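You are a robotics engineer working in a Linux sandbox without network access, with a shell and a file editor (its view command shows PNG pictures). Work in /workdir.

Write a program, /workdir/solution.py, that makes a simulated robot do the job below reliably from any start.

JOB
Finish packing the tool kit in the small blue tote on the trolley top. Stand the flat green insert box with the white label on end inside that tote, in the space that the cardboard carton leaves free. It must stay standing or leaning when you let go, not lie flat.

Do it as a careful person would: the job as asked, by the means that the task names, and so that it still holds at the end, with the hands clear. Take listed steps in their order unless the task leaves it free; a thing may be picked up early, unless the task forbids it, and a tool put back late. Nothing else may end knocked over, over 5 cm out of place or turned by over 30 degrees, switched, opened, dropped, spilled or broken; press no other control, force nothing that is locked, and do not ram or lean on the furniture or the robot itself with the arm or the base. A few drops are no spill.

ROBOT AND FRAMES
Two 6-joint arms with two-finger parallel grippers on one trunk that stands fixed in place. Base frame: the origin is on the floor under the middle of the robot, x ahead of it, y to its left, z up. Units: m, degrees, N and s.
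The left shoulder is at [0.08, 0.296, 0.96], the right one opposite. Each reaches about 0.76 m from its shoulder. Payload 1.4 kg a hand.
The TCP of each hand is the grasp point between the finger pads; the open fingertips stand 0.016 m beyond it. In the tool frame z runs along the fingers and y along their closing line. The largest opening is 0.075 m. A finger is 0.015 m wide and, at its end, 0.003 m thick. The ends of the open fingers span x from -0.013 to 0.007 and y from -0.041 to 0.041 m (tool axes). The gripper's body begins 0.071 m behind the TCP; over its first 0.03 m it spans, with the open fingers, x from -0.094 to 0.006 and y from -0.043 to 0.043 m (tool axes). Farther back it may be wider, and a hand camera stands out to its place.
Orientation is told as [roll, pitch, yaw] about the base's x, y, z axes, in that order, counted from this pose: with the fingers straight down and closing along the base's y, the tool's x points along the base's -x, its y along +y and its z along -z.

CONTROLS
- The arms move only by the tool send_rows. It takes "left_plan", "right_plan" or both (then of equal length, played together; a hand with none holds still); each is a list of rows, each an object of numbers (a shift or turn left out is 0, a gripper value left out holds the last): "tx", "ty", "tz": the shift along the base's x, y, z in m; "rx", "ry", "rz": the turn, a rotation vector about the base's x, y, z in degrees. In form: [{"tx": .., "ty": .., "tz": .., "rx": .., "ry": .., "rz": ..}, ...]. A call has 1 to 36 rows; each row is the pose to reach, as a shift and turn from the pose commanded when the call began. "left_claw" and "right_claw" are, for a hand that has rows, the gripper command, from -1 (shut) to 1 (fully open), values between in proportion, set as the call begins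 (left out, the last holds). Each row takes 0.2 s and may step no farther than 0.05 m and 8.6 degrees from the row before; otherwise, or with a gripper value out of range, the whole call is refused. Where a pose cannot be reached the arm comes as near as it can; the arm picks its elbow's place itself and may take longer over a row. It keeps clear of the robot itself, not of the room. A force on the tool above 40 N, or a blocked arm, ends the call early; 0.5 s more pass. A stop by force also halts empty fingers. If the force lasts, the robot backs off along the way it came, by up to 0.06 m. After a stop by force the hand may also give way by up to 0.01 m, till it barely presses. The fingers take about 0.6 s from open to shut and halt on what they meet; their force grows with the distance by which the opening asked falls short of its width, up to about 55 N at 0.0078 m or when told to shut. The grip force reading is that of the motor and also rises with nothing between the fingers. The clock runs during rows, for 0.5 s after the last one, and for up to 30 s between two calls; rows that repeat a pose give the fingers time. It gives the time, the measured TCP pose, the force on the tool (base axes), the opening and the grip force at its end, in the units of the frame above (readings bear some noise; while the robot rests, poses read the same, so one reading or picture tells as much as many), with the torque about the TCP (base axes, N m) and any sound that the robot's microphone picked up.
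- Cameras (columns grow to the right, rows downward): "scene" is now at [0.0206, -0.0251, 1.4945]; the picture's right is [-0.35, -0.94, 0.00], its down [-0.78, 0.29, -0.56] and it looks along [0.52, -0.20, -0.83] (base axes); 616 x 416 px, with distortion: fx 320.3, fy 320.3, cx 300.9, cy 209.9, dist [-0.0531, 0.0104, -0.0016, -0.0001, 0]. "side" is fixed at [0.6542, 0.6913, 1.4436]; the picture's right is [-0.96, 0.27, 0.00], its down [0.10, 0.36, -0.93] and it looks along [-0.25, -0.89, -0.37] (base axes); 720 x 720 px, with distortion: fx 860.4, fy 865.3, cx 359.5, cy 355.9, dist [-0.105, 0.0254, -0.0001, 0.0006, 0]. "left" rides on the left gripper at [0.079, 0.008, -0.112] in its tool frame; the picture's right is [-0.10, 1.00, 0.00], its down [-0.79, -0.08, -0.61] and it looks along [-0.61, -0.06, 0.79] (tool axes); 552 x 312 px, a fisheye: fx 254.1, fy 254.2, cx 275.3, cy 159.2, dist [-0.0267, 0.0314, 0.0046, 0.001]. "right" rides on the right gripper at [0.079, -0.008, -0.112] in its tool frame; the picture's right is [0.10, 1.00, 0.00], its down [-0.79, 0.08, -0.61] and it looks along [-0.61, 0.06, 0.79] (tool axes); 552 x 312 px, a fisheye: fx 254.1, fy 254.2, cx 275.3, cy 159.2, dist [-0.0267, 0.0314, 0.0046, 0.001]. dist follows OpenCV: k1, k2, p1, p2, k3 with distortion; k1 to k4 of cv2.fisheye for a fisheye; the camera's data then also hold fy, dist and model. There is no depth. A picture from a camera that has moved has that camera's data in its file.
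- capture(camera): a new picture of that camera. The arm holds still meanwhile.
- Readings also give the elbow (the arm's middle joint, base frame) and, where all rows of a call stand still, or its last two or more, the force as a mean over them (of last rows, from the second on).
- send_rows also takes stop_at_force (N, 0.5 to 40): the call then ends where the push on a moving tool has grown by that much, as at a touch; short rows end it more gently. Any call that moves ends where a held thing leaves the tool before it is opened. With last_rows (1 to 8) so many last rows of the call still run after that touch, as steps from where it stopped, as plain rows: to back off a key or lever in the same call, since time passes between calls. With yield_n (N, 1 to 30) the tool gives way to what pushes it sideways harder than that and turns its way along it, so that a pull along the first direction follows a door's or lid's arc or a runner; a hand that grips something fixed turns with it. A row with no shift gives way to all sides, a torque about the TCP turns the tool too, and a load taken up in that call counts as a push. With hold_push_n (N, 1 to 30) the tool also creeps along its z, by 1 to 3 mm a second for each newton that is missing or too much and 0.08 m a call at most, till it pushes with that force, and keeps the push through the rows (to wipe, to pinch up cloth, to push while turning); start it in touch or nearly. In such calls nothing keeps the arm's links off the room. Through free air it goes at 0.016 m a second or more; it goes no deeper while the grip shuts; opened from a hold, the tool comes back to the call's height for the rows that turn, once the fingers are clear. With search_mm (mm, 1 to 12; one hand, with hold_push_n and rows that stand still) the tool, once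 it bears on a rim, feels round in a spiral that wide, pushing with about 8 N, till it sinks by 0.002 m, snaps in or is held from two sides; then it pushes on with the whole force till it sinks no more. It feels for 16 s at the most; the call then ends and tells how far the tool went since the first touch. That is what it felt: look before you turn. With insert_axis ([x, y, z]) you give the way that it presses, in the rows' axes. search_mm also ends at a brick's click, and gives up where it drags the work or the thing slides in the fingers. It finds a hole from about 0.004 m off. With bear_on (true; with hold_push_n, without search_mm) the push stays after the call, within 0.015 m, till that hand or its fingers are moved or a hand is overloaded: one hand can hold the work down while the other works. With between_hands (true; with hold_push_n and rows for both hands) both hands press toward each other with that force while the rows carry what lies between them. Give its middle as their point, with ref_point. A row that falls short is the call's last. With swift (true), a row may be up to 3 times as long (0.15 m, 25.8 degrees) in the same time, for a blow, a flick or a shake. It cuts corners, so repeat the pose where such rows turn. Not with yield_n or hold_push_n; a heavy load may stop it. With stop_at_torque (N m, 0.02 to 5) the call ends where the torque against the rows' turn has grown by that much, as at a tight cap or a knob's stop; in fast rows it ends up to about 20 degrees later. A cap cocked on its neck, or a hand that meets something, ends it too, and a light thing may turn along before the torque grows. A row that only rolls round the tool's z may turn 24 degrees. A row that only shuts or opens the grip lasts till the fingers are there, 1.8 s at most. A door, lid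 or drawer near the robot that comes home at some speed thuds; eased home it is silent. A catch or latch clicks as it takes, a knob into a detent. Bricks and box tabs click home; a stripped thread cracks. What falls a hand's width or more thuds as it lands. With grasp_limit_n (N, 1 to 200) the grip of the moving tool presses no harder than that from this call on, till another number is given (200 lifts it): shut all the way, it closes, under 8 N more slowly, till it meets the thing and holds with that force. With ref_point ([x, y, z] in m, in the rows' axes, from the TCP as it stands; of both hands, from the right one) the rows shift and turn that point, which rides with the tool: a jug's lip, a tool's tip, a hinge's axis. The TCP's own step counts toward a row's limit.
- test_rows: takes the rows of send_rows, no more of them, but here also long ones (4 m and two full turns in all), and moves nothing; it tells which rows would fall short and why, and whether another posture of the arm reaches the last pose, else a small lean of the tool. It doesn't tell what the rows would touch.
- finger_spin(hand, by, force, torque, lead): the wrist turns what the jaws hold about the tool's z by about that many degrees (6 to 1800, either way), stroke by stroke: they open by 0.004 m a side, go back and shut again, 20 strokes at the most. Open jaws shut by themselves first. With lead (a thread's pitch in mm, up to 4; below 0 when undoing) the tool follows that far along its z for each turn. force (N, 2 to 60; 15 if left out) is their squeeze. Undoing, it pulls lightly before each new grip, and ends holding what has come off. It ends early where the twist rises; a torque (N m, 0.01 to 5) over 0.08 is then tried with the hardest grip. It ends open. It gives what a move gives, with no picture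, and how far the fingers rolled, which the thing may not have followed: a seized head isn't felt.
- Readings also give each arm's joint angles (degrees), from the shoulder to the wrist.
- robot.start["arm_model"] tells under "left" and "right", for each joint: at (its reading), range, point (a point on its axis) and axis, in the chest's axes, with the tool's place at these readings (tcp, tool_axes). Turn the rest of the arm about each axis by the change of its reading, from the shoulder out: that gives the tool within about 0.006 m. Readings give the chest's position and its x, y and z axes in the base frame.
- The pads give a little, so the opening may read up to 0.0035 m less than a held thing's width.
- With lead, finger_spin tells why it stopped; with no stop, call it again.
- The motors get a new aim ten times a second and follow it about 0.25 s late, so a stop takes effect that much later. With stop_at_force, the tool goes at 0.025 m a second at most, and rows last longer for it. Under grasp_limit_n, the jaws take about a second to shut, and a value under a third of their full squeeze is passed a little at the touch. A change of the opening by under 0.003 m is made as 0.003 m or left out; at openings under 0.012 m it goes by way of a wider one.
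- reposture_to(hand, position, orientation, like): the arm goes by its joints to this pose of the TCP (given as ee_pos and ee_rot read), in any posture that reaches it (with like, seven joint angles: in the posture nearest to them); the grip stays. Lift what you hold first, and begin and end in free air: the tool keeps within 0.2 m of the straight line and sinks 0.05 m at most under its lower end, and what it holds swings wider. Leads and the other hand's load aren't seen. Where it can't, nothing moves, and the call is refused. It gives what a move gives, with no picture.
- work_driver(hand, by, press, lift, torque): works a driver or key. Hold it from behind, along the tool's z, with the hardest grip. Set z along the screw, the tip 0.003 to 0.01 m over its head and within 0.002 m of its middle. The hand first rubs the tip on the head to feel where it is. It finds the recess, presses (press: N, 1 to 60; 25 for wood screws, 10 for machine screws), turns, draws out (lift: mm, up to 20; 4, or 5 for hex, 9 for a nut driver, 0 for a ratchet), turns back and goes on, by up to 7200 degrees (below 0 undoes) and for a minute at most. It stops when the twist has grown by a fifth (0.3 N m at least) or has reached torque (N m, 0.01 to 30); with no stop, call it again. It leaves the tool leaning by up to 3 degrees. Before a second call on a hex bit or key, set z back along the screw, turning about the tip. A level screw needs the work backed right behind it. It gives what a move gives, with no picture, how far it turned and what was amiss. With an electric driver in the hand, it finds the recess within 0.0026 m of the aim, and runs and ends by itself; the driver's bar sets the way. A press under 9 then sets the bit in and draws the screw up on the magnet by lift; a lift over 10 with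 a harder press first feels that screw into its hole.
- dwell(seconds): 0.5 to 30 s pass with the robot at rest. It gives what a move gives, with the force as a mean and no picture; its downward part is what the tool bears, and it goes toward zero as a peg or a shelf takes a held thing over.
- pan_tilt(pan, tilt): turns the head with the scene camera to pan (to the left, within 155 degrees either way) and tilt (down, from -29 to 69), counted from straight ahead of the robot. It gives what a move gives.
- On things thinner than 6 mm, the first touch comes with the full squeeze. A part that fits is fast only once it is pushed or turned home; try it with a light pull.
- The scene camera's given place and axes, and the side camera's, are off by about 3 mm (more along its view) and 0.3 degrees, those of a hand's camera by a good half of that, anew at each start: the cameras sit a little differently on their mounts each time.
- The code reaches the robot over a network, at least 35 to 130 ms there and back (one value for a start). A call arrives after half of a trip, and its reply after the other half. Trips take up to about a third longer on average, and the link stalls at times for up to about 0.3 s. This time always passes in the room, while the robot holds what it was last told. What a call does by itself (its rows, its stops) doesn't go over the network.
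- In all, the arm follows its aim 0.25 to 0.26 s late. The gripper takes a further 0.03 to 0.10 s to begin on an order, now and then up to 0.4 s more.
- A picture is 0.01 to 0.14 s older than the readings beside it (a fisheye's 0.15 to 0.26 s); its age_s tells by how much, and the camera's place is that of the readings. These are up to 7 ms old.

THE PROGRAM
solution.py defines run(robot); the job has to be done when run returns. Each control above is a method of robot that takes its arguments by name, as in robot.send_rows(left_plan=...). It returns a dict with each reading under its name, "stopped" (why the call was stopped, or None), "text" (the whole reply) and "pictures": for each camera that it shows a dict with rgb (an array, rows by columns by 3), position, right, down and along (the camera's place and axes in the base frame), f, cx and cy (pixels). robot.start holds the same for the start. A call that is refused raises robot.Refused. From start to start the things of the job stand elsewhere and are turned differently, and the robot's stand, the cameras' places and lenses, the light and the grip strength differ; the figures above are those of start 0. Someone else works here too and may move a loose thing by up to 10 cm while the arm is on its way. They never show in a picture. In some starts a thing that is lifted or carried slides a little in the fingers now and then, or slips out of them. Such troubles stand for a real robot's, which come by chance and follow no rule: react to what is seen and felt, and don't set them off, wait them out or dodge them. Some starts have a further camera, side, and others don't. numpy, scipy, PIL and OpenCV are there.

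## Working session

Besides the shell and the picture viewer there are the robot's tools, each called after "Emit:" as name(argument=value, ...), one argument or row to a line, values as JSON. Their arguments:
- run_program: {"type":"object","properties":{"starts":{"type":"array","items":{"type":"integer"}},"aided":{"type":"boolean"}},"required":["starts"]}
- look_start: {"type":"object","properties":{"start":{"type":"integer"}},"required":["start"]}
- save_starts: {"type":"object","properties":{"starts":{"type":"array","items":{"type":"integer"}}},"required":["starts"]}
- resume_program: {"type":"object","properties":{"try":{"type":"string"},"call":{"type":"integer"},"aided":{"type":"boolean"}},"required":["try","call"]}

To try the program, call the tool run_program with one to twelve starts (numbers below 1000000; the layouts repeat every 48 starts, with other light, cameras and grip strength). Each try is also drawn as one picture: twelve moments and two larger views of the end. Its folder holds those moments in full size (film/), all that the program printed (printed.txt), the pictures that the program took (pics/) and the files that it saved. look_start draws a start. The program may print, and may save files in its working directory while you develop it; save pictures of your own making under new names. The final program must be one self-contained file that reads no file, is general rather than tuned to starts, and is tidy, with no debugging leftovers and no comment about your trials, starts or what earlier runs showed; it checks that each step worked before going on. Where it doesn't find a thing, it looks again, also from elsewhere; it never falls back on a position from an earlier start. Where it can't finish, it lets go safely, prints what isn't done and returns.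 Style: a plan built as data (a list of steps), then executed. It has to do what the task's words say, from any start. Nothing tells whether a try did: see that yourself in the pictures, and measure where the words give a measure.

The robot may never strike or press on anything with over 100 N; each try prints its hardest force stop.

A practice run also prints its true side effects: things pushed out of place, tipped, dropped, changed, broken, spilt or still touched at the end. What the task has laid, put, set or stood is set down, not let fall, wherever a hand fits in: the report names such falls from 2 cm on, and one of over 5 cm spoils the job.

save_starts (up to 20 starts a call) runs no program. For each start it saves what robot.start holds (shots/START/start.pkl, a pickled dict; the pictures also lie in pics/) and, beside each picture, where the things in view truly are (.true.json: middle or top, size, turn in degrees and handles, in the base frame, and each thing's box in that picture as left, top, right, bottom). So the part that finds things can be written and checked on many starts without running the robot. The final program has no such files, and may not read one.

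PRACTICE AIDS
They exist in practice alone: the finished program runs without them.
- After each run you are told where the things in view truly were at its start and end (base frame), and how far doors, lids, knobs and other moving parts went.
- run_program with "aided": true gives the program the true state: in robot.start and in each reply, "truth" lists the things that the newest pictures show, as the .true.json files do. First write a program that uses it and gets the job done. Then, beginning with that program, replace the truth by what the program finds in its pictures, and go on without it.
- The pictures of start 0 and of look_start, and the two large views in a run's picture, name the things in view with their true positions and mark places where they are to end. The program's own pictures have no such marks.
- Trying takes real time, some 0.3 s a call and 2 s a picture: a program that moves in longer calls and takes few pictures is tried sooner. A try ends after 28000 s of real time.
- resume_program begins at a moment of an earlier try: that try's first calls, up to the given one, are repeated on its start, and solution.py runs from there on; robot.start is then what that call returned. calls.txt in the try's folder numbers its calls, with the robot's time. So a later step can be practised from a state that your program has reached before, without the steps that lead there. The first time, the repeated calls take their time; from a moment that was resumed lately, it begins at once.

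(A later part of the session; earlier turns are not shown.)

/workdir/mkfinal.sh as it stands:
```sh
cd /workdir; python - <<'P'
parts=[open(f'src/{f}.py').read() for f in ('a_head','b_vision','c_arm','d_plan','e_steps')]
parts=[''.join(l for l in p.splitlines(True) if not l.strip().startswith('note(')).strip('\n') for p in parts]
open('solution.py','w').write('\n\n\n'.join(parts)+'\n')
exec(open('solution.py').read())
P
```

```bash
cd /workdir && grep -n -B8 -A12 "left the tool" runs/043_start2534/notes.txt | cut -c1-230 | head -50; for d in runs/043*; do echo -n "$(basename $d): "; grep -E "box" $d/notes.txt | grep -E "^ +\[" | tail -1 | cut -c1-120; done
```

```text
35-   37 height 0.001 True
36-37 feel for the top: t 46.9 [0.4642, -0.3342, 0.9127] [2.1, 15.2, 106.4] F [-1.0, -0.3, 2.6] w 0.0622 0.1 q [  7.4  27.8  89.2  62.8 105.4 -98.7]
37-38 grasp the box: t 50.1 [0.4617, -0.3337, 0.9123] [2.5, 14.8, 106.3] F [1.8, 1.4, 5.0] w 0.0398 16.6 q [  7.4  27.7  89.3  63.2 105.  -98.6]
38-40 lift it: t 52.2 [0.4614, -0.3317, 0.9294] [3.2, 13.7, 106.3] F [-0.9, -0.9, -2.8] w 0.0398 17.3 q [  7.3  27.7  85.1  68.3 104.  -98.4]
39-      [41 right] ('box', [0.469, -0.368, 0.922], 105.0, 1, [0.914, 0.929]) ('tote', [0.6, -0.031], -90.0)
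40-   41 held 0.96 [ 0.0021 -0.001  -0.0003  0.5279  1.4951 -1.4641] [ 0.0381 -0.0001  0.0117] 0.931
41-41 check the grip: t 52.2 [0.4614, -0.3317, 0.9294] [3.2, 13.7, 106.3] F [-0.9, -0.9, -2.8] w 0.0398 17.3 q [  7.3  27.7  85.1  68.3 104.  -98.4]
42-   41 stand 270.0 0.007 tilt 14.5 13.6 [ 0.04  -0.036] 74.5
43:   STOP 42 stopped in row 6 (right hand): the held thing left the tool; the commanded pose is now the measured one
44:Trouble: could not tip it upright over the tote: stopped in row 6 (right hand): the held thing left the tool; the commanded pose is now the measured one
45-      [43 scene] ('box', [0.492, -0.321, 0.906], 96.0, 0, [0.9, 0.913]) ('tote', [0.6, -0.031], -90.0)
46-   44  False False
47-45 open the fingers: t 57.3 [0.4939, -0.309, 1.0231] [-21.4, 14.4, 89.3] F [1.0, 0.0, 0.0] w 0.0539 0.1 q [ 11.   18.9  79.7  62.3 107.5 -84. ]
48-46 back off: t 58.6 [0.4919, -0.3257, 1.0718] [-22.0, 14.6, 89.0] F [-4.6, -0.9, -4.4] w 0.0539 0.1 q [  8.7  19.4  68.1  72.3 107.1 -86.1]
49-47 move the arm out of the view: t 63.2 [0.2803, -0.3238, 1.1833] [-0.2, -48.7, -5.0] F [-0.1, -0.2, 1.9] w 0.0539 0.1 q [ -6.8 -28.1  85.7  73.7  88.9  -1.2]
50-   49 MOVE carry True [ 0.4959 -0.3228] 97.936 [0.0079 0.0014 0.0119] [-0.4924 -0.0868 -0.866 ] [ 0.47 -0.37]
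51-49 find the box and a move for it: t 63.2 [0.2803, -0.3238, 1.1833] [-0.2, -48.7, -5.0] F [-0.1, -0.2, 1.9] w 0.0539 0.1 q [ -6.8 -28.1  85.7  73.7  88.9  -1.2]
52-50 go over the box: t 69.1 [0.4839, -0.2997, 0.9648] [-0.2, -29.2, -72.3] F [-7.7, -2.9, -1.5] w 0.0619 0.1 q [  5.7  30.4  69.4  73.8 118.5  76.4]
53-   51 sight 1.0 [-0.0073 -0.0005 -0.0078  0.1344  4.313   0.2101]
54-51 find it with the hand's camera: t 69.1 [0.4839, -0.2997, 0.9648] [-0.2, -29.2, -72.3] F [-7.7, -2.9, -1.5] w 0.0619 0.1 q [  5.7  30.4  69.4  73.8 118.5  76.4]
55-      [54 right] ('box', [0.458, -0.229, 0.906], 96.0, 0, [0.9, 0.913]) ('tote', [0.6, -0.031], -90.0)
56-   54 miss 0.179 [0.0105 0.0034 0.0062] [-0.0052 -0.0043  0.003   1.1634  4.3842  0.985 ]
043_start14438:       [77 scene] ('box', [0.646, -0.002, 0.953], 0.0, 73, [0.905, 1.001]) ('tote', [0.6, -0.031], -90.0)
043_start2402:       [55 scene] ('box', [0.649, 0.004, 0.953], 2.0, 78, [0.905, 1.002]) ('tote', [0.6, -0.031], -90.0)
043_start2415:       [62 scene] ('box', [0.645, -0.005, 0.953], -179.0, 72, [0.905, 1.0]) ('tote', [0.6, -0.031], -90.0)
043_start2419:       [55 right] ('box', [0.647, -0.04, 0.953], 0.0, 75, [0.905, 1.001]) ('tote', [0.6, -0.081], -90.0)
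043_start2421:       [65 scene] ('box', [0.646, -0.015, 0.953], -1.0, 73, [0.905, 1.001]) ('tote', [0.6, -0.031], -90.0)
043_start2423:       [128 scene] ('box', [0.644, 0.012, 0.953], -178.0, 71, [0.905, 1.0]) ('tote', [0.6, -0.031], -90.0)
043_start2425:       [107 scene] ('box', [0.645, -0.016, 0.953], -180.0, 72, [0.905, 1.0]) ('tote', [0.6, -0.031], -90.0)
043_start2437:       [50 scene] ('box', [0.644, -0.006, 0.953], -179.0, 71, [0.905, 1.0]) ('tote', [0.6, -0.031], -90.0)
043_start2438:       [56 scene] ('box', [0.645, 0.007, 0.953], 3.0, 73, [0.905, 1.001]) ('tote', [0.6, -0.031], -90.0)
043_start2447:       [58 scene] ('box', [0.646, -0.044, 0.953], 180.0, 73, [0.905, 1.0]) ('tote', [0.6, -0.081], -90.0)
043_start2486:       [55 scene] ('box', [0.647, -0.003, 0.953], 1.0, 75, [0.905, 1.001]) ('tote', [0.6, -0.031], -90.0)
043_start2534:       [136 scene] ('box', [0.644, -0.021, 0.952], 180.0, 71, [0.905, 1.0]) ('tote', [0.6, -0.031], -90.0)
```

```bash
cd /workdir && sh mkfinal.sh && awk 'length>110' solution.py; grep -nE "note\(|truth|[^_a-z]open\(|pickle|tiltof|heading" solution.py; python -m pyflakes solution.py 2>&1 | head; wc -l solution.py; cp solution.py final_v5.py; rm -rf src_v9; cp -r src src_v9; head -20 solution.py; tail -25 solution.py
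```

```text
python3.13: No module named pyflakes
1342 solution.py
"""Stand the insert box on end in the tote, leaning on a wall beside the carton.

The right hand takes the lying box across its width near one end, tips it
upright, sets its foot on the tote's floor and lets it lean on the wall. A box
that lies where this grip is out of reach is first dragged nearer or set down
again at a better place. Each round looks, chooses a move and runs its plan, a
list of steps (see the end of the file), until the box is seen to stand.

Poses are 4 x 4 matrices in the base frame. Units are metres and degrees.
"""
from collections import namedtuple
from itertools import product

import cv2
import numpy as np
from numpy.linalg import inv, norm
from scipy.spatial.transform import Rotation

# The work place. The box's frame has x along it and z out of its label.
TOP = 0.900
    """Run the steps up to the first that fails; tells whether all worked."""
    for title, action, arguments in plan:
        try:
            action(job, *arguments)
        except (Trouble, job.robot.Refused) as trouble:
            print(f"Trouble: could not {title}: {trouble}")
            return False
    return True


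def recover(job):
    if not any(execute(job, recovery_plan(job)) for _ in range(3)) and job.holding:
        execute(job, LETTING_GO)


def run(robot):
    job, moves = Job(robot), 0
    while any(execute(job, LOOKING) for _ in range(2)) and not job.done and moves < MOST_MOVES:
        moves += 1
        if not execute(job, PLANS[job.move.kind]):
            recover(job)
    if job.done:
        print("The job is done: the insert box stands on end in the tote.")
    else:
        print("Not done: the insert box is not seen standing in the tote.")
```

Emit:
run_program(
  starts=[19200,19201,19202,19203,19204,19205,19206,19207,19208,19209,19210,19211],
)

```text
start 19200: the program ran to its end; ended at 79 s after 55 calls; force stops 0; side effects: none; picture: runs/044_start19200/film.png
truly, at the start (base frame, m): carbide insert box middle [0.477, -0.297, 0.906], turned 14.0 degrees; small parts tote middle [0.55, -0.031, 0.95], turned -90.0 degrees; circlips carton middle [0.55, -0.086, 0.925], turned -90.0 degrees; hand tap middle [0.429, -0.148, 0.526], turned 60.0 degrees; flange nut middle [0.43, 0.135, 0.528], turned -90.0 degrees; ring gauge middle [0.45, 0.335, 0.528], turned -90.0 degrees; steel bush middle [0.5, -0.255, 0.54], turned -90.0 degrees; hand tap middle [0.498, 0.203, 0.524], turned 40.0 degrees
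truly, at the end (base frame, m): carbide insert box middle [0.595, 0.018, 0.953], turned -178.0 degrees; small parts tote middle [0.55, -0.031, 0.95], turned -90.0 degrees; flange nut middle [0.43, 0.135, 0.528], turned -90.0 degrees; ring gauge middle [0.45, 0.335, 0.528], turned -90.0 degrees; hand tap middle [0.498, 0.203, 0.524], turned 40.0 degrees; circlips carton middle [0.55, -0.086, 0.925], turned -90.0 degrees
The job is done: the insert box stands on end in the tote.

start 19201: the program ran to its end; ended at 80 s after 58 calls; force stops 0; side effects: none; picture: runs/044_start19201/film.png
truly, at the start (base frame, m): carbide insert box middle [0.607, -0.263, 0.906], turned 176.0 degrees; small parts tote middle [0.5, -0.081, 0.95], turned -90.0 degrees; drawing middle [0.712, 0.26, 0.9], its own corners [[0.542, 0.197, 0.9], [0.829, 0.121, 0.901], [0.882, 0.324, 0.9], [0.595, 0.4, 0.899]], 100% lying open; circlips carton middle [0.5, -0.136, 0.925], turned -90.0 degrees
truly, at the end (base frame, m): carbide insert box middle [0.548, -0.035, 0.953], turned 0.0 degrees; small parts tote middle [0.5, -0.081, 0.95], turned -90.0 degrees; circlips carton middle [0.5, -0.136, 0.925], turned -90.0 degrees; drawing middle [0.712, 0.26, 0.9], its own corners [[0.542, 0.197, 0.9], [0.829, 0.121, 0.901], [0.882, 0.324, 0.9], [0.595, 0.4, 0.899]], 100% lying open
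The job is done: the insert box stands on end in the tote.

start 19202: the program ran to its end; ended at 82 s after 57 calls; force stops 0; side effects: none; picture: runs/044_start19202/film.png
truly, at the start (base frame, m): carbide insert box middle [0.585, -0.386, 0.906], turned 178.0 degrees; small parts tote middle [0.6, -0.031, 0.95], turned -90.0 degrees; circlips carton middle [0.6, -0.086, 0.925], turned -90.0 degrees; ring gauge middle [0.5, 0.335, 0.528], turned -90.0 degrees; steel bush middle [0.55, -0.255, 0.54], turned -90.0 degrees; hand tap middle [0.479, -0.148, 0.526], turned 60.0 degrees; flange nut middle [0.48, 0.135, 0.528], turned -90.0 degrees; hand tap middle [0.548, 0.203, 0.524], turned 40.0 degrees
truly, at the end (base frame, m): carbide insert box middle [0.646, 0.0, 0.953], turned 1.0 degrees; small parts tote middle [0.6, -0.031, 0.95], turned -90.0 degrees; ring gauge middle [0.5, 0.335, 0.528], turned -90.0 degrees; flange nut middle [0.48, 0.135, 0.528], turned -90.0 degrees; hand tap middle [0.548, 0.203, 0.524], turned 40.0 degrees
The job is done: the insert box stands on end in the tote.

start 19203: the program ran to its end; ended at 117 s after 76 calls; force stops 0; side effects: none; picture: runs/044_start19203/film.png
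truly, at the start (base frame, m): carbide insert box middle [0.488, -0.259, 0.906], turned 130.0 degrees; small parts tote middle [0.5, -0.031, 0.95], turned -90.0 degrees; circlips carton middle [0.5, -0.086, 0.925], turned -90.0 degrees; twist drill middle [0.806, -0.185, 0.94], turned -104.0 degrees; gauge case middle [0.8, -0.15, 0.917], turned -90.0 degrees
truly, at the end (base frame, m): carbide insert box middle [0.545, 0.022, 0.953], turned 0.0 degrees; small parts tote middle [0.5, -0.031, 0.95], turned -90.0 degrees; circlips carton middle [0.5, -0.086, 0.925], turned -90.0 degrees
Trouble: could not find it with the hand's camera: the box is not where it was
The job is done: the insert box stands on end in the tote.

start 19204: the program ran to its end; ended at 78 s after 59 calls; force stops 0; side effects: none; picture: runs/044_start19204/film.png
truly, at the start (base frame, m): carbide insert box middle [0.48, -0.365, 0.906], turned 34.0 degrees; small parts tote middle [0.5, -0.081, 0.95], turned -90.0 degrees; drawing middle [0.712, 0.26, 0.9], its own corners [[0.542, 0.197, 0.9], [0.829, 0.121, 0.901], [0.882, 0.324, 0.9], [0.595, 0.4, 0.899]], 100% lying open; circlips carton middle [0.5, -0.136, 0.925], turned -90.0 degrees
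truly, at the end (base frame, m): carbide insert box middle [0.547, -0.037, 0.953], turned -177.0 degrees; small parts tote middle [0.5, -0.081, 0.95], turned -90.0 degrees; circlips carton middle [0.5, -0.136, 0.925], turned -90.0 degrees; drawing middle [0.712, 0.26, 0.9], its own corners [[0.542, 0.197, 0.9], [0.829, 0.121, 0.901], [0.882, 0.324, 0.9], [0.595, 0.4, 0.899]], 100% lying open
The job is done: the insert box stands on end in the tote.

start 19205: the program ran to its end; ended at 122 s after 94 calls; force stops 0; side effects: none; picture: runs/044_start19205/film.png
truly, at the start (base frame, m): carbide insert box middle [0.626, -0.259, 0.906], turned -104.0 degrees; small parts tote middle [0.55, -0.031, 0.95], turned -90.0 degrees; circlips carton middle [0.55, -0.086, 0.925], turned -90.0 degrees; hand tap middle [0.429, -0.148, 0.526], turned 60.0 degrees; flange nut middle [0.43, 0.135, 0.528], turned -90.0 degrees; ring gauge middle [0.45, 0.335, 0.528], turned -90.0 degrees; steel bush middle [0.5, -0.255, 0.54], turned -90.0 degrees; hand tap middle [0.498, 0.203, 0.524], turned 40.0 degrees
truly, at the end (base frame, m): carbide insert box middle [0.599, 0.02, 0.953], turned 0.0 degrees; small parts tote middle [0.55, -0.031, 0.95], turned -90.0 degrees; flange nut middle [0.43, 0.135, 0.528], turned -90.0 degrees; ring gauge middle [0.45, 0.335, 0.528], turned -90.0 degrees; hand tap middle [0.498, 0.203, 0.524], turned 40.0 degrees; circlips carton middle [0.55, -0.086, 0.925], turned -90.0 degrees
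Trouble: could not carry the box to a free place: the box is not in the fingers
The job is done: the insert box stands on end in the tote.

start 19206: the program ran to its end; ended at 85 s after 60 calls; force stops 0; side effects: none; picture: runs/044_start19206/film.png
truly, at the start (base frame, m): carbide insert box middle [0.593, -0.221, 0.906], turned 143.0 degrees; small parts tote middle [0.55, -0.031, 0.95], turned -90.0 degrees; circlips carton middle [0.55, -0.086, 0.925], turned -90.0 degrees; hand tap middle [0.429, -0.148, 0.526], turned 60.0 degrees; flange nut middle [0.43, 0.135, 0.528], turned -90.0 degrees; ring gauge middle [0.45, 0.335, 0.528], turned -90.0 degrees; steel bush middle [0.5, -0.255, 0.54], turned -90.0 degrees; hand tap middle [0.498, 0.203, 0.524], turned 40.0 degrees
truly, at the end (base frame, m): carbide insert box middle [0.598, 0.014, 0.953], turned 0.0 degrees; small parts tote middle [0.55, -0.031, 0.95], turned -90.0 degrees; flange nut middle [0.43, 0.135, 0.528], turned -90.0 degrees; ring gauge middle [0.45, 0.335, 0.528], turned -90.0 degrees; circlips carton middle [0.55, -0.086, 0.925], turned -90.0 degrees; hand tap middle [0.498, 0.203, 0.524], turned 40.0 degrees
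The job is done: the insert box stands on end in the tote.

start 19207: the program ran to its end; ended at 120 s after 86 calls; force stops 0; side effects: none; picture: runs/044_start19207/film.png
truly, at the start (base frame, m): carbide insert box middle [0.482, -0.243, 0.906], turned 155.0 degrees; small parts tote middle [0.6, -0.081, 0.95], turned -90.0 degrees; circlips carton middle [0.6, -0.136, 0.925], turned -90.0 degrees; ring gauge middle [0.5, 0.285, 0.528], turned -90.0 degrees; hand tap middle [0.479, -0.198, 0.526], turned 60.0 degrees; steel bush middle [0.55, -0.305, 0.54], turned -90.0 degrees
truly, at the end (base frame, m): carbide insert box middle [0.645, -0.032, 0.953], turned 4.0 degrees; small parts tote middle [0.6, -0.081, 0.95], turned -90.0 degrees; ring gauge middle [0.5, 0.285, 0.528], turned -90.0 degrees
Trouble: could not check the grip: the box has slid to the fingertips
The job is done: the insert box stands on end in the tote.

start 19208: the program ran to its end; ended at 83 s after 57 calls; force stops 0; side effects: none; picture: runs/044_start19208/film.png
truly, at the start (base frame, m): carbide insert box middle [0.666, -0.35, 0.906], turned 37.0 degrees; small parts tote middle [0.55, -0.081, 0.95], turned -90.0 degrees; circlips carton middle [0.55, -0.136, 0.925], turned -90.0 degrees; hand tap middle [0.429, -0.198, 0.526], turned 60.0 degrees; ring gauge middle [0.45, 0.285, 0.528], turned -90.0 degrees; steel bush middle [0.5, -0.305, 0.54], turned -90.0 degrees; flange nut middle [0.43, 0.085, 0.528], turned -90.0 degrees; hand tap middle [0.498, 0.153, 0.524], turned 40.0 degrees
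truly, at the end (base frame, m): carbide insert box middle [0.594, -0.036, 0.952], turned 180.0 degrees; small parts tote middle [0.55, -0.081, 0.95], turned -90.0 degrees; ring gauge middle [0.45, 0.285, 0.528], turned -90.0 degrees; flange nut middle [0.43, 0.085, 0.528], turned -90.0 degrees; hand tap middle [0.498, 0.153, 0.524], turned 40.0 degrees; circlips carton middle [0.55, -0.136, 0.925], turned -90.0 degrees
The job is done: the insert box stands on end in the tote.

start 19209: the program ran to its end; ended at 107 s after 75 calls; force stops 0; side effects: none; picture: runs/044_start19209/film.png
truly, at the start (base frame, m): carbide insert box middle [0.6, -0.366, 0.906], turned 48.0 degrees; small parts tote middle [0.55, -0.031, 0.95], turned -90.0 degrees; circlips carton middle [0.55, -0.086, 0.925], turned -90.0 degrees; ring gauge middle [0.45, 0.335, 0.528], turned -90.0 degrees; hand tap middle [0.429, -0.148, 0.526], turned 60.0 degrees; steel bush middle [0.5, -0.255, 0.54], turned -90.0 degrees; flange nut middle [0.43, 0.135, 0.528], turned -90.0 degrees; hand tap middle [0.498, 0.203, 0.524], turned 40.0 degrees
truly, at the end (base frame, m): carbide insert box middle [0.597, 0.015, 0.953], turned -177.0 degrees; small parts tote middle [0.55, -0.031, 0.95], turned -90.0 degrees; ring gauge middle [0.45, 0.335, 0.528], turned -90.0 degrees; flange nut middle [0.43, 0.135, 0.528], turned -90.0 degrees; hand tap middle [0.498, 0.203, 0.524], turned 40.0 degrees; circlips carton middle [0.55, -0.086, 0.925], turned -90.0 degrees
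Trouble: could not close in on it: the box is not where it was
The job is done: the insert box stands on end in the tote.

start 19210: the program ran to its end; ended at 93 s after 60 calls; force stops 0; side effects: none; picture: runs/044_start19210/film.png
truly, at the start (base frame, m): carbide insert box middle [0.46, -0.315, 0.906], turned -62.0 degrees; small parts tote middle [0.55, -0.081, 0.95], turned -90.0 degrees; circlips carton middle [0.55, -0.136, 0.925], turned -90.0 degrees; hand tap middle [0.429, -0.198, 0.526], turned 60.0 degrees; ring gauge middle [0.45, 0.285, 0.528], turned -90.0 degrees; steel bush middle [0.5, -0.305, 0.54], turned -90.0 degrees; flange nut middle [0.43, 0.085, 0.528], turned -90.0 degrees; hand tap middle [0.498, 0.153, 0.524], turned 40.0 degrees
truly, at the end (base frame, m): carbide insert box middle [0.597, -0.032, 0.953], turned 180.0 degrees; small parts tote middle [0.55, -0.081, 0.95], turned -90.0 degrees; ring gauge middle [0.45, 0.285, 0.528], turned -90.0 degrees; flange nut middle [0.43, 0.085, 0.528], turned -90.0 degrees; circlips carton middle [0.55, -0.136, 0.925], turned -90.0 degrees; hand tap middle [0.498, 0.153, 0.524], turned 40.0 degrees
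Trouble: could not close in on it: the box is not where it was
The job is done: the insert box stands on end in the tote.

start 19211: the program ran to its end; ended at 95 s after 70 calls; force stops 0; side effects: none; picture: runs/044_start19211/film.png
truly, at the start (base frame, m): carbide insert box middle [0.528, -0.18, 0.906], turned -178.0 degrees; small parts tote middle [0.5, -0.031, 0.95], turned -90.0 degrees; circlips carton middle [0.5, -0.086, 0.925], turned -90.0 degrees; twist drill middle [0.806, -0.185, 0.94], turned -104.0 degrees; gauge case middle [0.8, -0.15, 0.917], turned -90.0 degrees
truly, at the end (base frame, m): carbide insert box middle [0.546, 0.016, 0.953], turned 4.0 degrees; small parts tote middle [0.5, -0.031, 0.95], turned -90.0 degrees; circlips carton middle [0.5, -0.086, 0.925], turned -90.0 degrees
Trouble: could not close in on it: the box is not where it was
The job is done: the insert box stands on end in the tote.
```

View /workdir/runs/044_start19205/film.png

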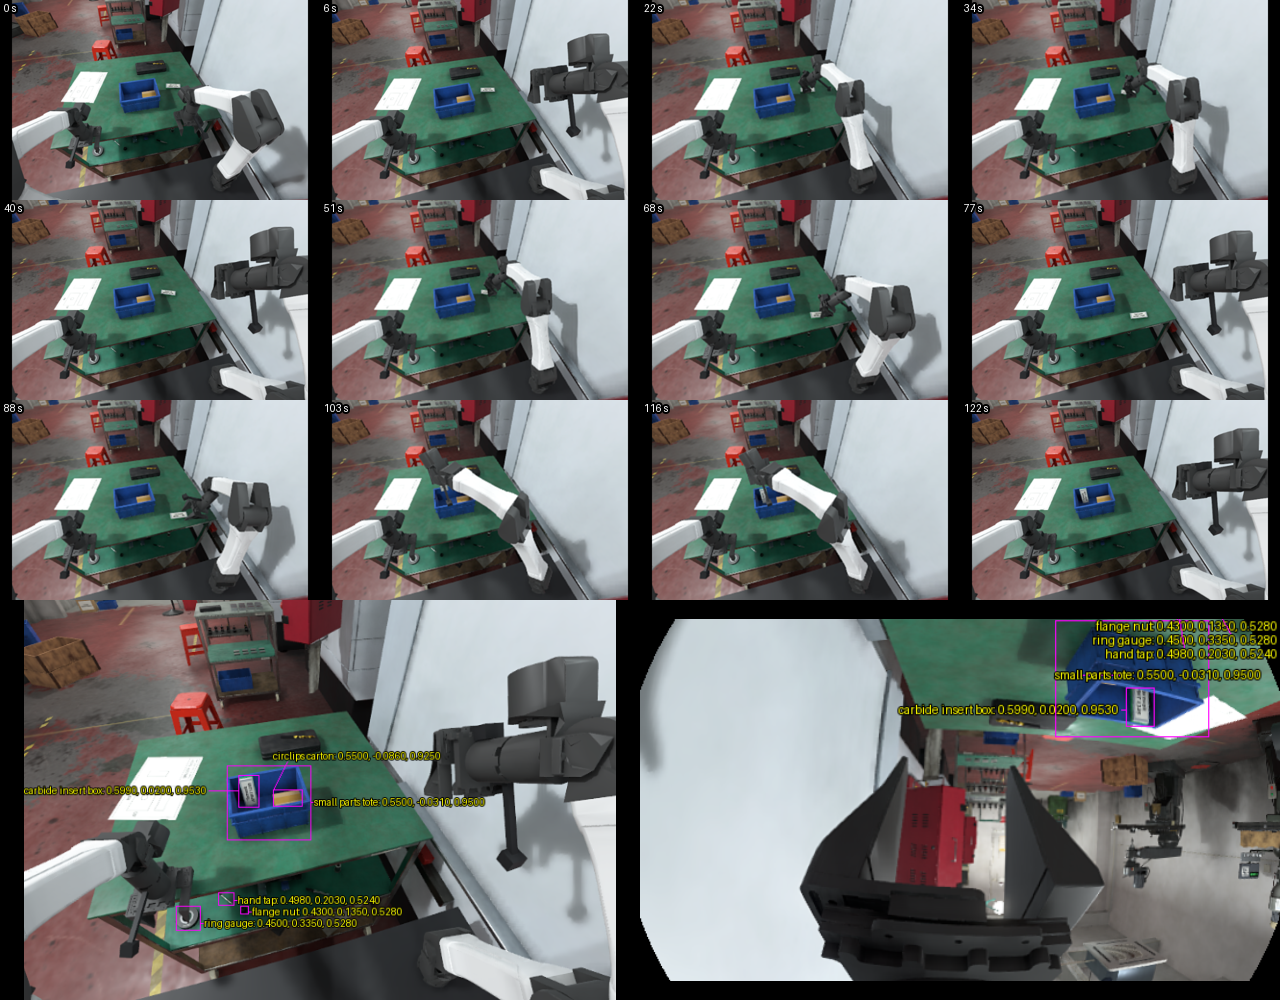

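Emit:
run_program(
  starts=[19212,19213,19214,19215,19216,19217,19218,19219,19220,19221,19222,19223],
)

```text
start 19212: the program ran to its end; ended at 135 s after 91 calls; force stops 0; side effects: none; picture: runs/045_start19212/film.png
truly, at the start (base frame, m): carbide insert box middle [0.597, -0.222, 0.906], turned -129.0 degrees; small parts tote middle [0.5, -0.031, 0.95], turned -90.0 degrees; circlips carton middle [0.5, -0.086, 0.925], turned -90.0 degrees; twist drill middle [0.806, -0.185, 0.94], turned -104.0 degrees; gauge case middle [0.8, -0.15, 0.917], turned -90.0 degrees
truly, at the end (base frame, m): carbide insert box middle [0.546, 0.009, 0.953], turned -180.0 degrees; small parts tote middle [0.5, -0.031, 0.95], turned -90.0 degrees; circlips carton middle [0.5, -0.086, 0.925], turned -90.0 degrees
Trouble: could not tip it upright over the tote: stopped in row 7 (right hand): the held thing left the tool; the commanded pose is now the measured one
Trouble: could not close in on it: the box is not where it was
The job is done: the insert box stands on end in the tote.

start 19213: the program ran to its end; ended at 177 s after 142 calls; force stops 0; side effects: none; picture: runs/045_start19213/film.png
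truly, at the start (base frame, m): carbide insert box middle [0.499, -0.389, 0.906], turned -121.0 degrees; small parts tote middle [0.55, -0.081, 0.95], turned -90.0 degrees; circlips carton middle [0.55, -0.136, 0.925], turned -90.0 degrees; hand tap middle [0.429, -0.198, 0.526], turned 60.0 degrees; ring gauge middle [0.45, 0.285, 0.528], turned -90.0 degrees; steel bush middle [0.5, -0.305, 0.54], turned -90.0 degrees; flange nut middle [0.43, 0.085, 0.528], turned -90.0 degrees; hand tap middle [0.498, 0.153, 0.524], turned 40.0 degrees
truly, at the end (base frame, m): carbide insert box middle [0.596, -0.033, 0.953], turned 1.0 degrees; small parts tote middle [0.55, -0.081, 0.95], turned -90.0 degrees; ring gauge middle [0.45, 0.285, 0.528], turned -90.0 degrees; circlips carton middle [0.55, -0.136, 0.925], turned -90.0 degrees; flange nut middle [0.43, 0.085, 0.528], turned -90.0 degrees; hand tap middle [0.498, 0.153, 0.524], turned 40.0 degrees
Trouble: could not tip it upright over the tote: stopped in row 4 (right hand): the held thing left the tool; the commanded pose is now the measured one
Trouble: could not tip it upright over the tote: stopped in row 4 (right hand): the held thing left the tool; the commanded pose is now the measured one
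Trouble: could not tip it upright over the tote: stopped in row 4 (right hand): the held thing left the tool; the commanded pose is now the measured one
The job is done: the insert box stands on end in the tote.

start 19214: the program ran to its end; ended at 121 s after 93 calls; force stops 0; side effects: none; picture: runs/045_start19214/film.png
truly, at the start (base frame, m): carbide insert box middle [0.549, -0.353, 0.906], turned 14.0 degrees; small parts tote middle [0.55, -0.031, 0.95], turned -90.0 degrees; circlips carton middle [0.55, -0.086, 0.925], turned -90.0 degrees; hand tap middle [0.429, -0.148, 0.526], turned 60.0 degrees; ring gauge middle [0.45, 0.335, 0.528], turned -90.0 degrees; flange nut middle [0.43, 0.135, 0.528], turned -90.0 degrees; steel bush middle [0.5, -0.255, 0.54], turned -90.0 degrees; hand tap middle [0.498, 0.203, 0.524], turned 40.0 degrees
truly, at the end (base frame, m): carbide insert box middle [0.598, 0.02, 0.953], turned -178.0 degrees; small parts tote middle [0.55, -0.031, 0.95], turned -90.0 degrees; ring gauge middle [0.45, 0.335, 0.528], turned -90.0 degrees; flange nut middle [0.43, 0.135, 0.528], turned -90.0 degrees; hand tap middle [0.498, 0.203, 0.524], turned 40.0 degrees; circlips carton middle [0.55, -0.086, 0.925], turned -90.0 degrees
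Trouble: could not check the grip: the box has slid to the fingertips
Trouble: could not set it down: stopped in row 1 (right hand): the held thing left the tool; the commanded pose is now the measured one
The job is done: the insert box stands on end in the tote.

start 19215: the program ran to its end; ended at 79 s after 55 calls; force stops 0; side effects: none; picture: runs/045_start19215/film.png
truly, at the start (base frame, m): carbide insert box middle [0.504, -0.27, 0.906], turned -42.0 degrees; small parts tote middle [0.6, -0.031, 0.95], turned -90.0 degrees; circlips carton middle [0.6, -0.086, 0.925], turned -90.0 degrees; ring gauge middle [0.5, 0.335, 0.528], turned -90.0 degrees; steel bush middle [0.55, -0.255, 0.54], turned -90.0 degrees; hand tap middle [0.479, -0.148, 0.526], turned 60.0 degrees; flange nut middle [0.48, 0.135, 0.528], turned -90.0 degrees; hand tap middle [0.548, 0.203, 0.524], turned 40.0 degrees
truly, at the end (base frame, m): carbide insert box middle [0.645, 0.014, 0.953], turned -178.0 degrees; small parts tote middle [0.6, -0.031, 0.95], turned -90.0 degrees; ring gauge middle [0.5, 0.335, 0.528], turned -90.0 degrees; flange nut middle [0.48, 0.135, 0.528], turned -90.0 degrees; hand tap middle [0.548, 0.203, 0.524], turned 40.0 degrees
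The job is done: the insert box stands on end in the tote.

start 19216: the program ran to its end; ended at 81 s after 59 calls; force stops 0; side effects: none; picture: runs/045_start19216/film.png
truly, at the start (base frame, m): carbide insert box middle [0.473, -0.294, 0.906], turned -90.0 degrees; small parts tote middle [0.5, -0.081, 0.95], turned -90.0 degrees; drawing middle [0.712, 0.26, 0.9], its own corners [[0.542, 0.197, 0.9], [0.829, 0.121, 0.901], [0.882, 0.324, 0.9], [0.595, 0.4, 0.899]], 100% lying open; circlips carton middle [0.5, -0.136, 0.925], turned -90.0 degrees
truly, at the end (base frame, m): carbide insert box middle [0.546, -0.035, 0.953], turned 2.0 degrees; small parts tote middle [0.5, -0.081, 0.95], turned -90.0 degrees; circlips carton middle [0.5, -0.136, 0.925], turned -90.0 degrees; drawing middle [0.712, 0.26, 0.9], its own corners [[0.542, 0.197, 0.9], [0.829, 0.121, 0.901], [0.882, 0.324, 0.9], [0.595, 0.4, 0.899]], 100% lying open
The job is done: the insert box stands on end in the tote.

start 19217: the program ran to its end; ended at 223 s after 168 calls; force stops 0; side effects: none; picture: runs/045_start19217/film.png
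truly, at the start (base frame, m): carbide insert box middle [0.668, -0.201, 0.906], turned 115.0 degrees; small parts tote middle [0.55, -0.031, 0.95], turned -90.0 degrees; circlips carton middle [0.55, -0.086, 0.925], turned -90.0 degrees; hand tap middle [0.429, -0.148, 0.526], turned 60.0 degrees; flange nut middle [0.43, 0.135, 0.528], turned -90.0 degrees; ring gauge middle [0.45, 0.335, 0.528], turned -90.0 degrees; steel bush middle [0.5, -0.255, 0.54], turned -90.0 degrees; hand tap middle [0.498, 0.203, 0.524], turned 40.0 degrees
truly, at the end (base frame, m): carbide insert box middle [0.597, 0.017, 0.953], turned 180.0 degrees; small parts tote middle [0.55, -0.031, 0.95], turned -90.0 degrees; flange nut middle [0.43, 0.135, 0.528], turned -90.0 degrees; ring gauge middle [0.45, 0.335, 0.528], turned -90.0 degrees; hand tap middle [0.498, 0.203, 0.524], turned 40.0 degrees; circlips carton middle [0.55, -0.086, 0.925], turned -90.0 degrees
Trouble: could not carry the box to a free place: the box is not in the fingers
The job is done: the insert box stands on end in the tote.

start 19218: the program ran to its end; ended at 77 s after 55 calls; force stops 0; side effects: none; picture: runs/045_start19218/film.png
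truly, at the start (base frame, m): carbide insert box middle [0.467, -0.277, 0.906], turned 131.0 degrees; small parts tote middle [0.55, -0.081, 0.95], turned -90.0 degrees; circlips carton middle [0.55, -0.136, 0.925], turned -90.0 degrees; hand tap middle [0.429, -0.198, 0.526], turned 60.0 degrees; ring gauge middle [0.45, 0.285, 0.528], turned -90.0 degrees; steel bush middle [0.5, -0.305, 0.54], turned -90.0 degrees; flange nut middle [0.43, 0.085, 0.528], turned -90.0 degrees; hand tap middle [0.498, 0.153, 0.524], turned 40.0 degrees
truly, at the end (base frame, m): carbide insert box middle [0.596, -0.035, 0.953], turned 0.0 degrees; small parts tote middle [0.55, -0.081, 0.95], turned -90.0 degrees; ring gauge middle [0.45, 0.285, 0.528], turned -90.0 degrees; flange nut middle [0.43, 0.085, 0.528], turned -90.0 degrees; circlips carton middle [0.55, -0.136, 0.925], turned -90.0 degrees; hand tap middle [0.498, 0.153, 0.524], turned 40.0 degrees
The job is done: the insert box stands on end in the tote.

start 19219: the program ran to its end; ended at 79 s after 52 calls; force stops 0; side effects: none; picture: runs/045_start19219/film.png
truly, at the start (base frame, m): carbide insert box middle [0.575, -0.402, 0.906], turned 131.0 degrees; small parts tote middle [0.6, -0.081, 0.95], turned -90.0 degrees; circlips carton middle [0.6, -0.136, 0.925], turned -90.0 degrees; ring gauge middle [0.5, 0.285, 0.528], turned -90.0 degrees; hand tap middle [0.479, -0.198, 0.526], turned 60.0 degrees; steel bush middle [0.55, -0.305, 0.54], turned -90.0 degrees
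truly, at the end (base frame, m): carbide insert box middle [0.646, -0.036, 0.953], turned 0.0 degrees; small parts tote middle [0.6, -0.081, 0.95], turned -90.0 degrees; ring gauge middle [0.5, 0.285, 0.528], turned -90.0 degrees
The job is done: the insert box stands on end in the tote.

start 19220: the program ran to its end; ended at 88 s after 74 calls; force stops 0; side effects: none; picture: runs/045_start19220/film.png
truly, at the start (base frame, m): carbide insert box middle [0.521, -0.278, 0.906], turned -119.0 degrees; small parts tote middle [0.55, -0.031, 0.95], turned -90.0 degrees; circlips carton middle [0.55, -0.086, 0.925], turned -90.0 degrees; hand tap middle [0.429, -0.148, 0.526], turned 60.0 degrees; flange nut middle [0.43, 0.135, 0.528], turned -90.0 degrees; ring gauge middle [0.45, 0.335, 0.528], turned -90.0 degrees; steel bush middle [0.5, -0.255, 0.54], turned -90.0 degrees; hand tap middle [0.498, 0.203, 0.524], turned 40.0 degrees
truly, at the end (base frame, m): carbide insert box middle [0.597, 0.017, 0.953], turned 2.0 degrees; small parts tote middle [0.55, -0.031, 0.95], turned -90.0 degrees; flange nut middle [0.43, 0.135, 0.528], turned -90.0 degrees; ring gauge middle [0.45, 0.335, 0.528], turned -90.0 degrees; hand tap middle [0.498, 0.203, 0.524], turned 40.0 degrees; circlips carton middle [0.55, -0.086, 0.925], turned -90.0 degrees
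The job is done: the insert box stands on end in the tote.

start 19221: the program ran to its end; ended at 94 s after 64 calls; force stops 0; side effects: none; picture: runs/045_start19221/film.png
truly, at the start (base frame, m): carbide insert box middle [0.58, -0.293, 0.906], turned -115.0 degrees; small parts tote middle [0.6, -0.031, 0.95], turned -90.0 degrees; circlips carton middle [0.6, -0.086, 0.925], turned -90.0 degrees; ring gauge middle [0.5, 0.335, 0.528], turned -90.0 degrees; steel bush middle [0.55, -0.255, 0.54], turned -90.0 degrees; hand tap middle [0.479, -0.148, 0.526], turned 60.0 degrees; flange nut middle [0.48, 0.135, 0.528], turned -90.0 degrees
truly, at the end (base frame, m): carbide insert box middle [0.644, 0.016, 0.953], turned 3.0 degrees; small parts tote middle [0.6, -0.031, 0.95], turned -90.0 degrees; ring gauge middle [0.5, 0.335, 0.528], turned -90.0 degrees; flange nut middle [0.48, 0.135, 0.528], turned -90.0 degrees
Trouble: could not close in on it: the box is not where it was
The job is done: the insert box stands on end in the tote.

start 19222: the program ran to its end; ended at 145 s after 100 calls; force stops 0; side effects: none; picture: runs/045_start19222/film.png
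truly, at the start (base frame, m): carbide insert box middle [0.665, -0.29, 0.906], turned -8.0 degrees; small parts tote middle [0.55, -0.081, 0.95], turned -90.0 degrees; circlips carton middle [0.55, -0.136, 0.925], turned -90.0 degrees; hand tap middle [0.429, -0.198, 0.526], turned 60.0 degrees; ring gauge middle [0.45, 0.285, 0.528], turned -90.0 degrees; steel bush middle [0.5, -0.305, 0.54], turned -90.0 degrees; flange nut middle [0.43, 0.085, 0.528], turned -90.0 degrees; hand tap middle [0.498, 0.153, 0.524], turned 40.0 degrees
truly, at the end (base frame, m): carbide insert box middle [0.597, -0.036, 0.953], turned -180.0 degrees; small parts tote middle [0.55, -0.081, 0.95], turned -90.0 degrees; ring gauge middle [0.45, 0.285, 0.528], turned -90.0 degrees; flange nut middle [0.43, 0.085, 0.528], turned -90.0 degrees; hand tap middle [0.498, 0.153, 0.524], turned 40.0 degrees; circlips carton middle [0.55, -0.136, 0.925], turned -90.0 degrees
Trouble: could not close in on it: the box is not where it was
Trouble: could not close in on it: the box is not where it was
The job is done: the insert box stands on end in the tote.

start 19223: the program ran to its end; ended at 209 s after 147 calls; force stops 0; side effects: none; picture: runs/045_start19223/film.png
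truly, at the start (base frame, m): carbide insert box middle [0.693, -0.316, 0.906], turned 60.0 degrees; small parts tote middle [0.6, -0.031, 0.95], turned -90.0 degrees; circlips carton middle [0.6, -0.086, 0.925], turned -90.0 degrees; ring gauge middle [0.5, 0.335, 0.528], turned -90.0 degrees; steel bush middle [0.55, -0.255, 0.54], turned -90.0 degrees; hand tap middle [0.479, -0.148, 0.526], turned 60.0 degrees; flange nut middle [0.48, 0.135, 0.528], turned -90.0 degrees
truly, at the end (base frame, m): carbide insert box middle [0.644, 0.007, 0.952], turned 180.0 degrees; small parts tote middle [0.6, -0.031, 0.95], turned -90.0 degrees; ring gauge middle [0.5, 0.335, 0.528], turned -90.0 degrees; flange nut middle [0.48, 0.135, 0.528], turned -90.0 degrees
Trouble: could not close in on it: the hand does not get to its place
Trouble: could not carry the box to a free place: the box is not in the fingers
The job is done: the insert box stands on end in the tote.
```

```bash
cd /workdir && d=runs/045_start19213; ls $d/pics/*.png | xargs -n1 basename | tr '\n' ' '; echo; head -c 600 $d/calls.txt; ls $d
```

```text
000_left.png 000_right.png 000_scene.png 000_side.png 005_scene.png 008_right.png 012_right.png 019_right.png 026_right.png 034_right.png 048_scene.png 051_right.png 053_right.png 055_right.png 060_right.png 064_right.png 072_scene.png 075_right.png 077_right.png 082_right.png 087_right.png 093_right.png 101_scene.png 104_right.png 106_right.png 113_right.png 116_right.png 122_right.png 129_scene.png 131_right.png 134_right.png 136_right.png 140_right.png 145_right.png 148_right.png 149_scene.png 153_right.png 156_right.png 168_scene.png 
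1 1.4 s send_rows
2 4.3 s send_rows
3 5.5 s pan_tilt
4 5.6 s capture
5 11.3 s send_rows
6 11.3 s capture
7 13.0 s send_rows
8 13.7 s send_rows
9 14.5 s send_rows
10 14.5 s capture
11 15.7 s send_rows
12 16.5 s send_rows
13 17.2 s send_rows
14 18.0 s send_rows
15 18.8 s send_rows
16 18.8 s capture
17 19.7 s send_rows
18 20.5 s send_rows
19 21.2 s send_rows
20 22.1 s send_rows
21 22.8 s send_rows
22 22.9 s capture
23 23.8 s send_rows
24 24.6 s send_rows
25 25.3 s send_rows
26 26.1 s send_rows
27 26.8 s send_rows
28 27.6 s send_rows
29 27.6 s capture
30 30.1 s send_rows
31 31.8 s send_rows
32 32.calls.txt
film
film.png
pics
printed.txt
solution.py
```

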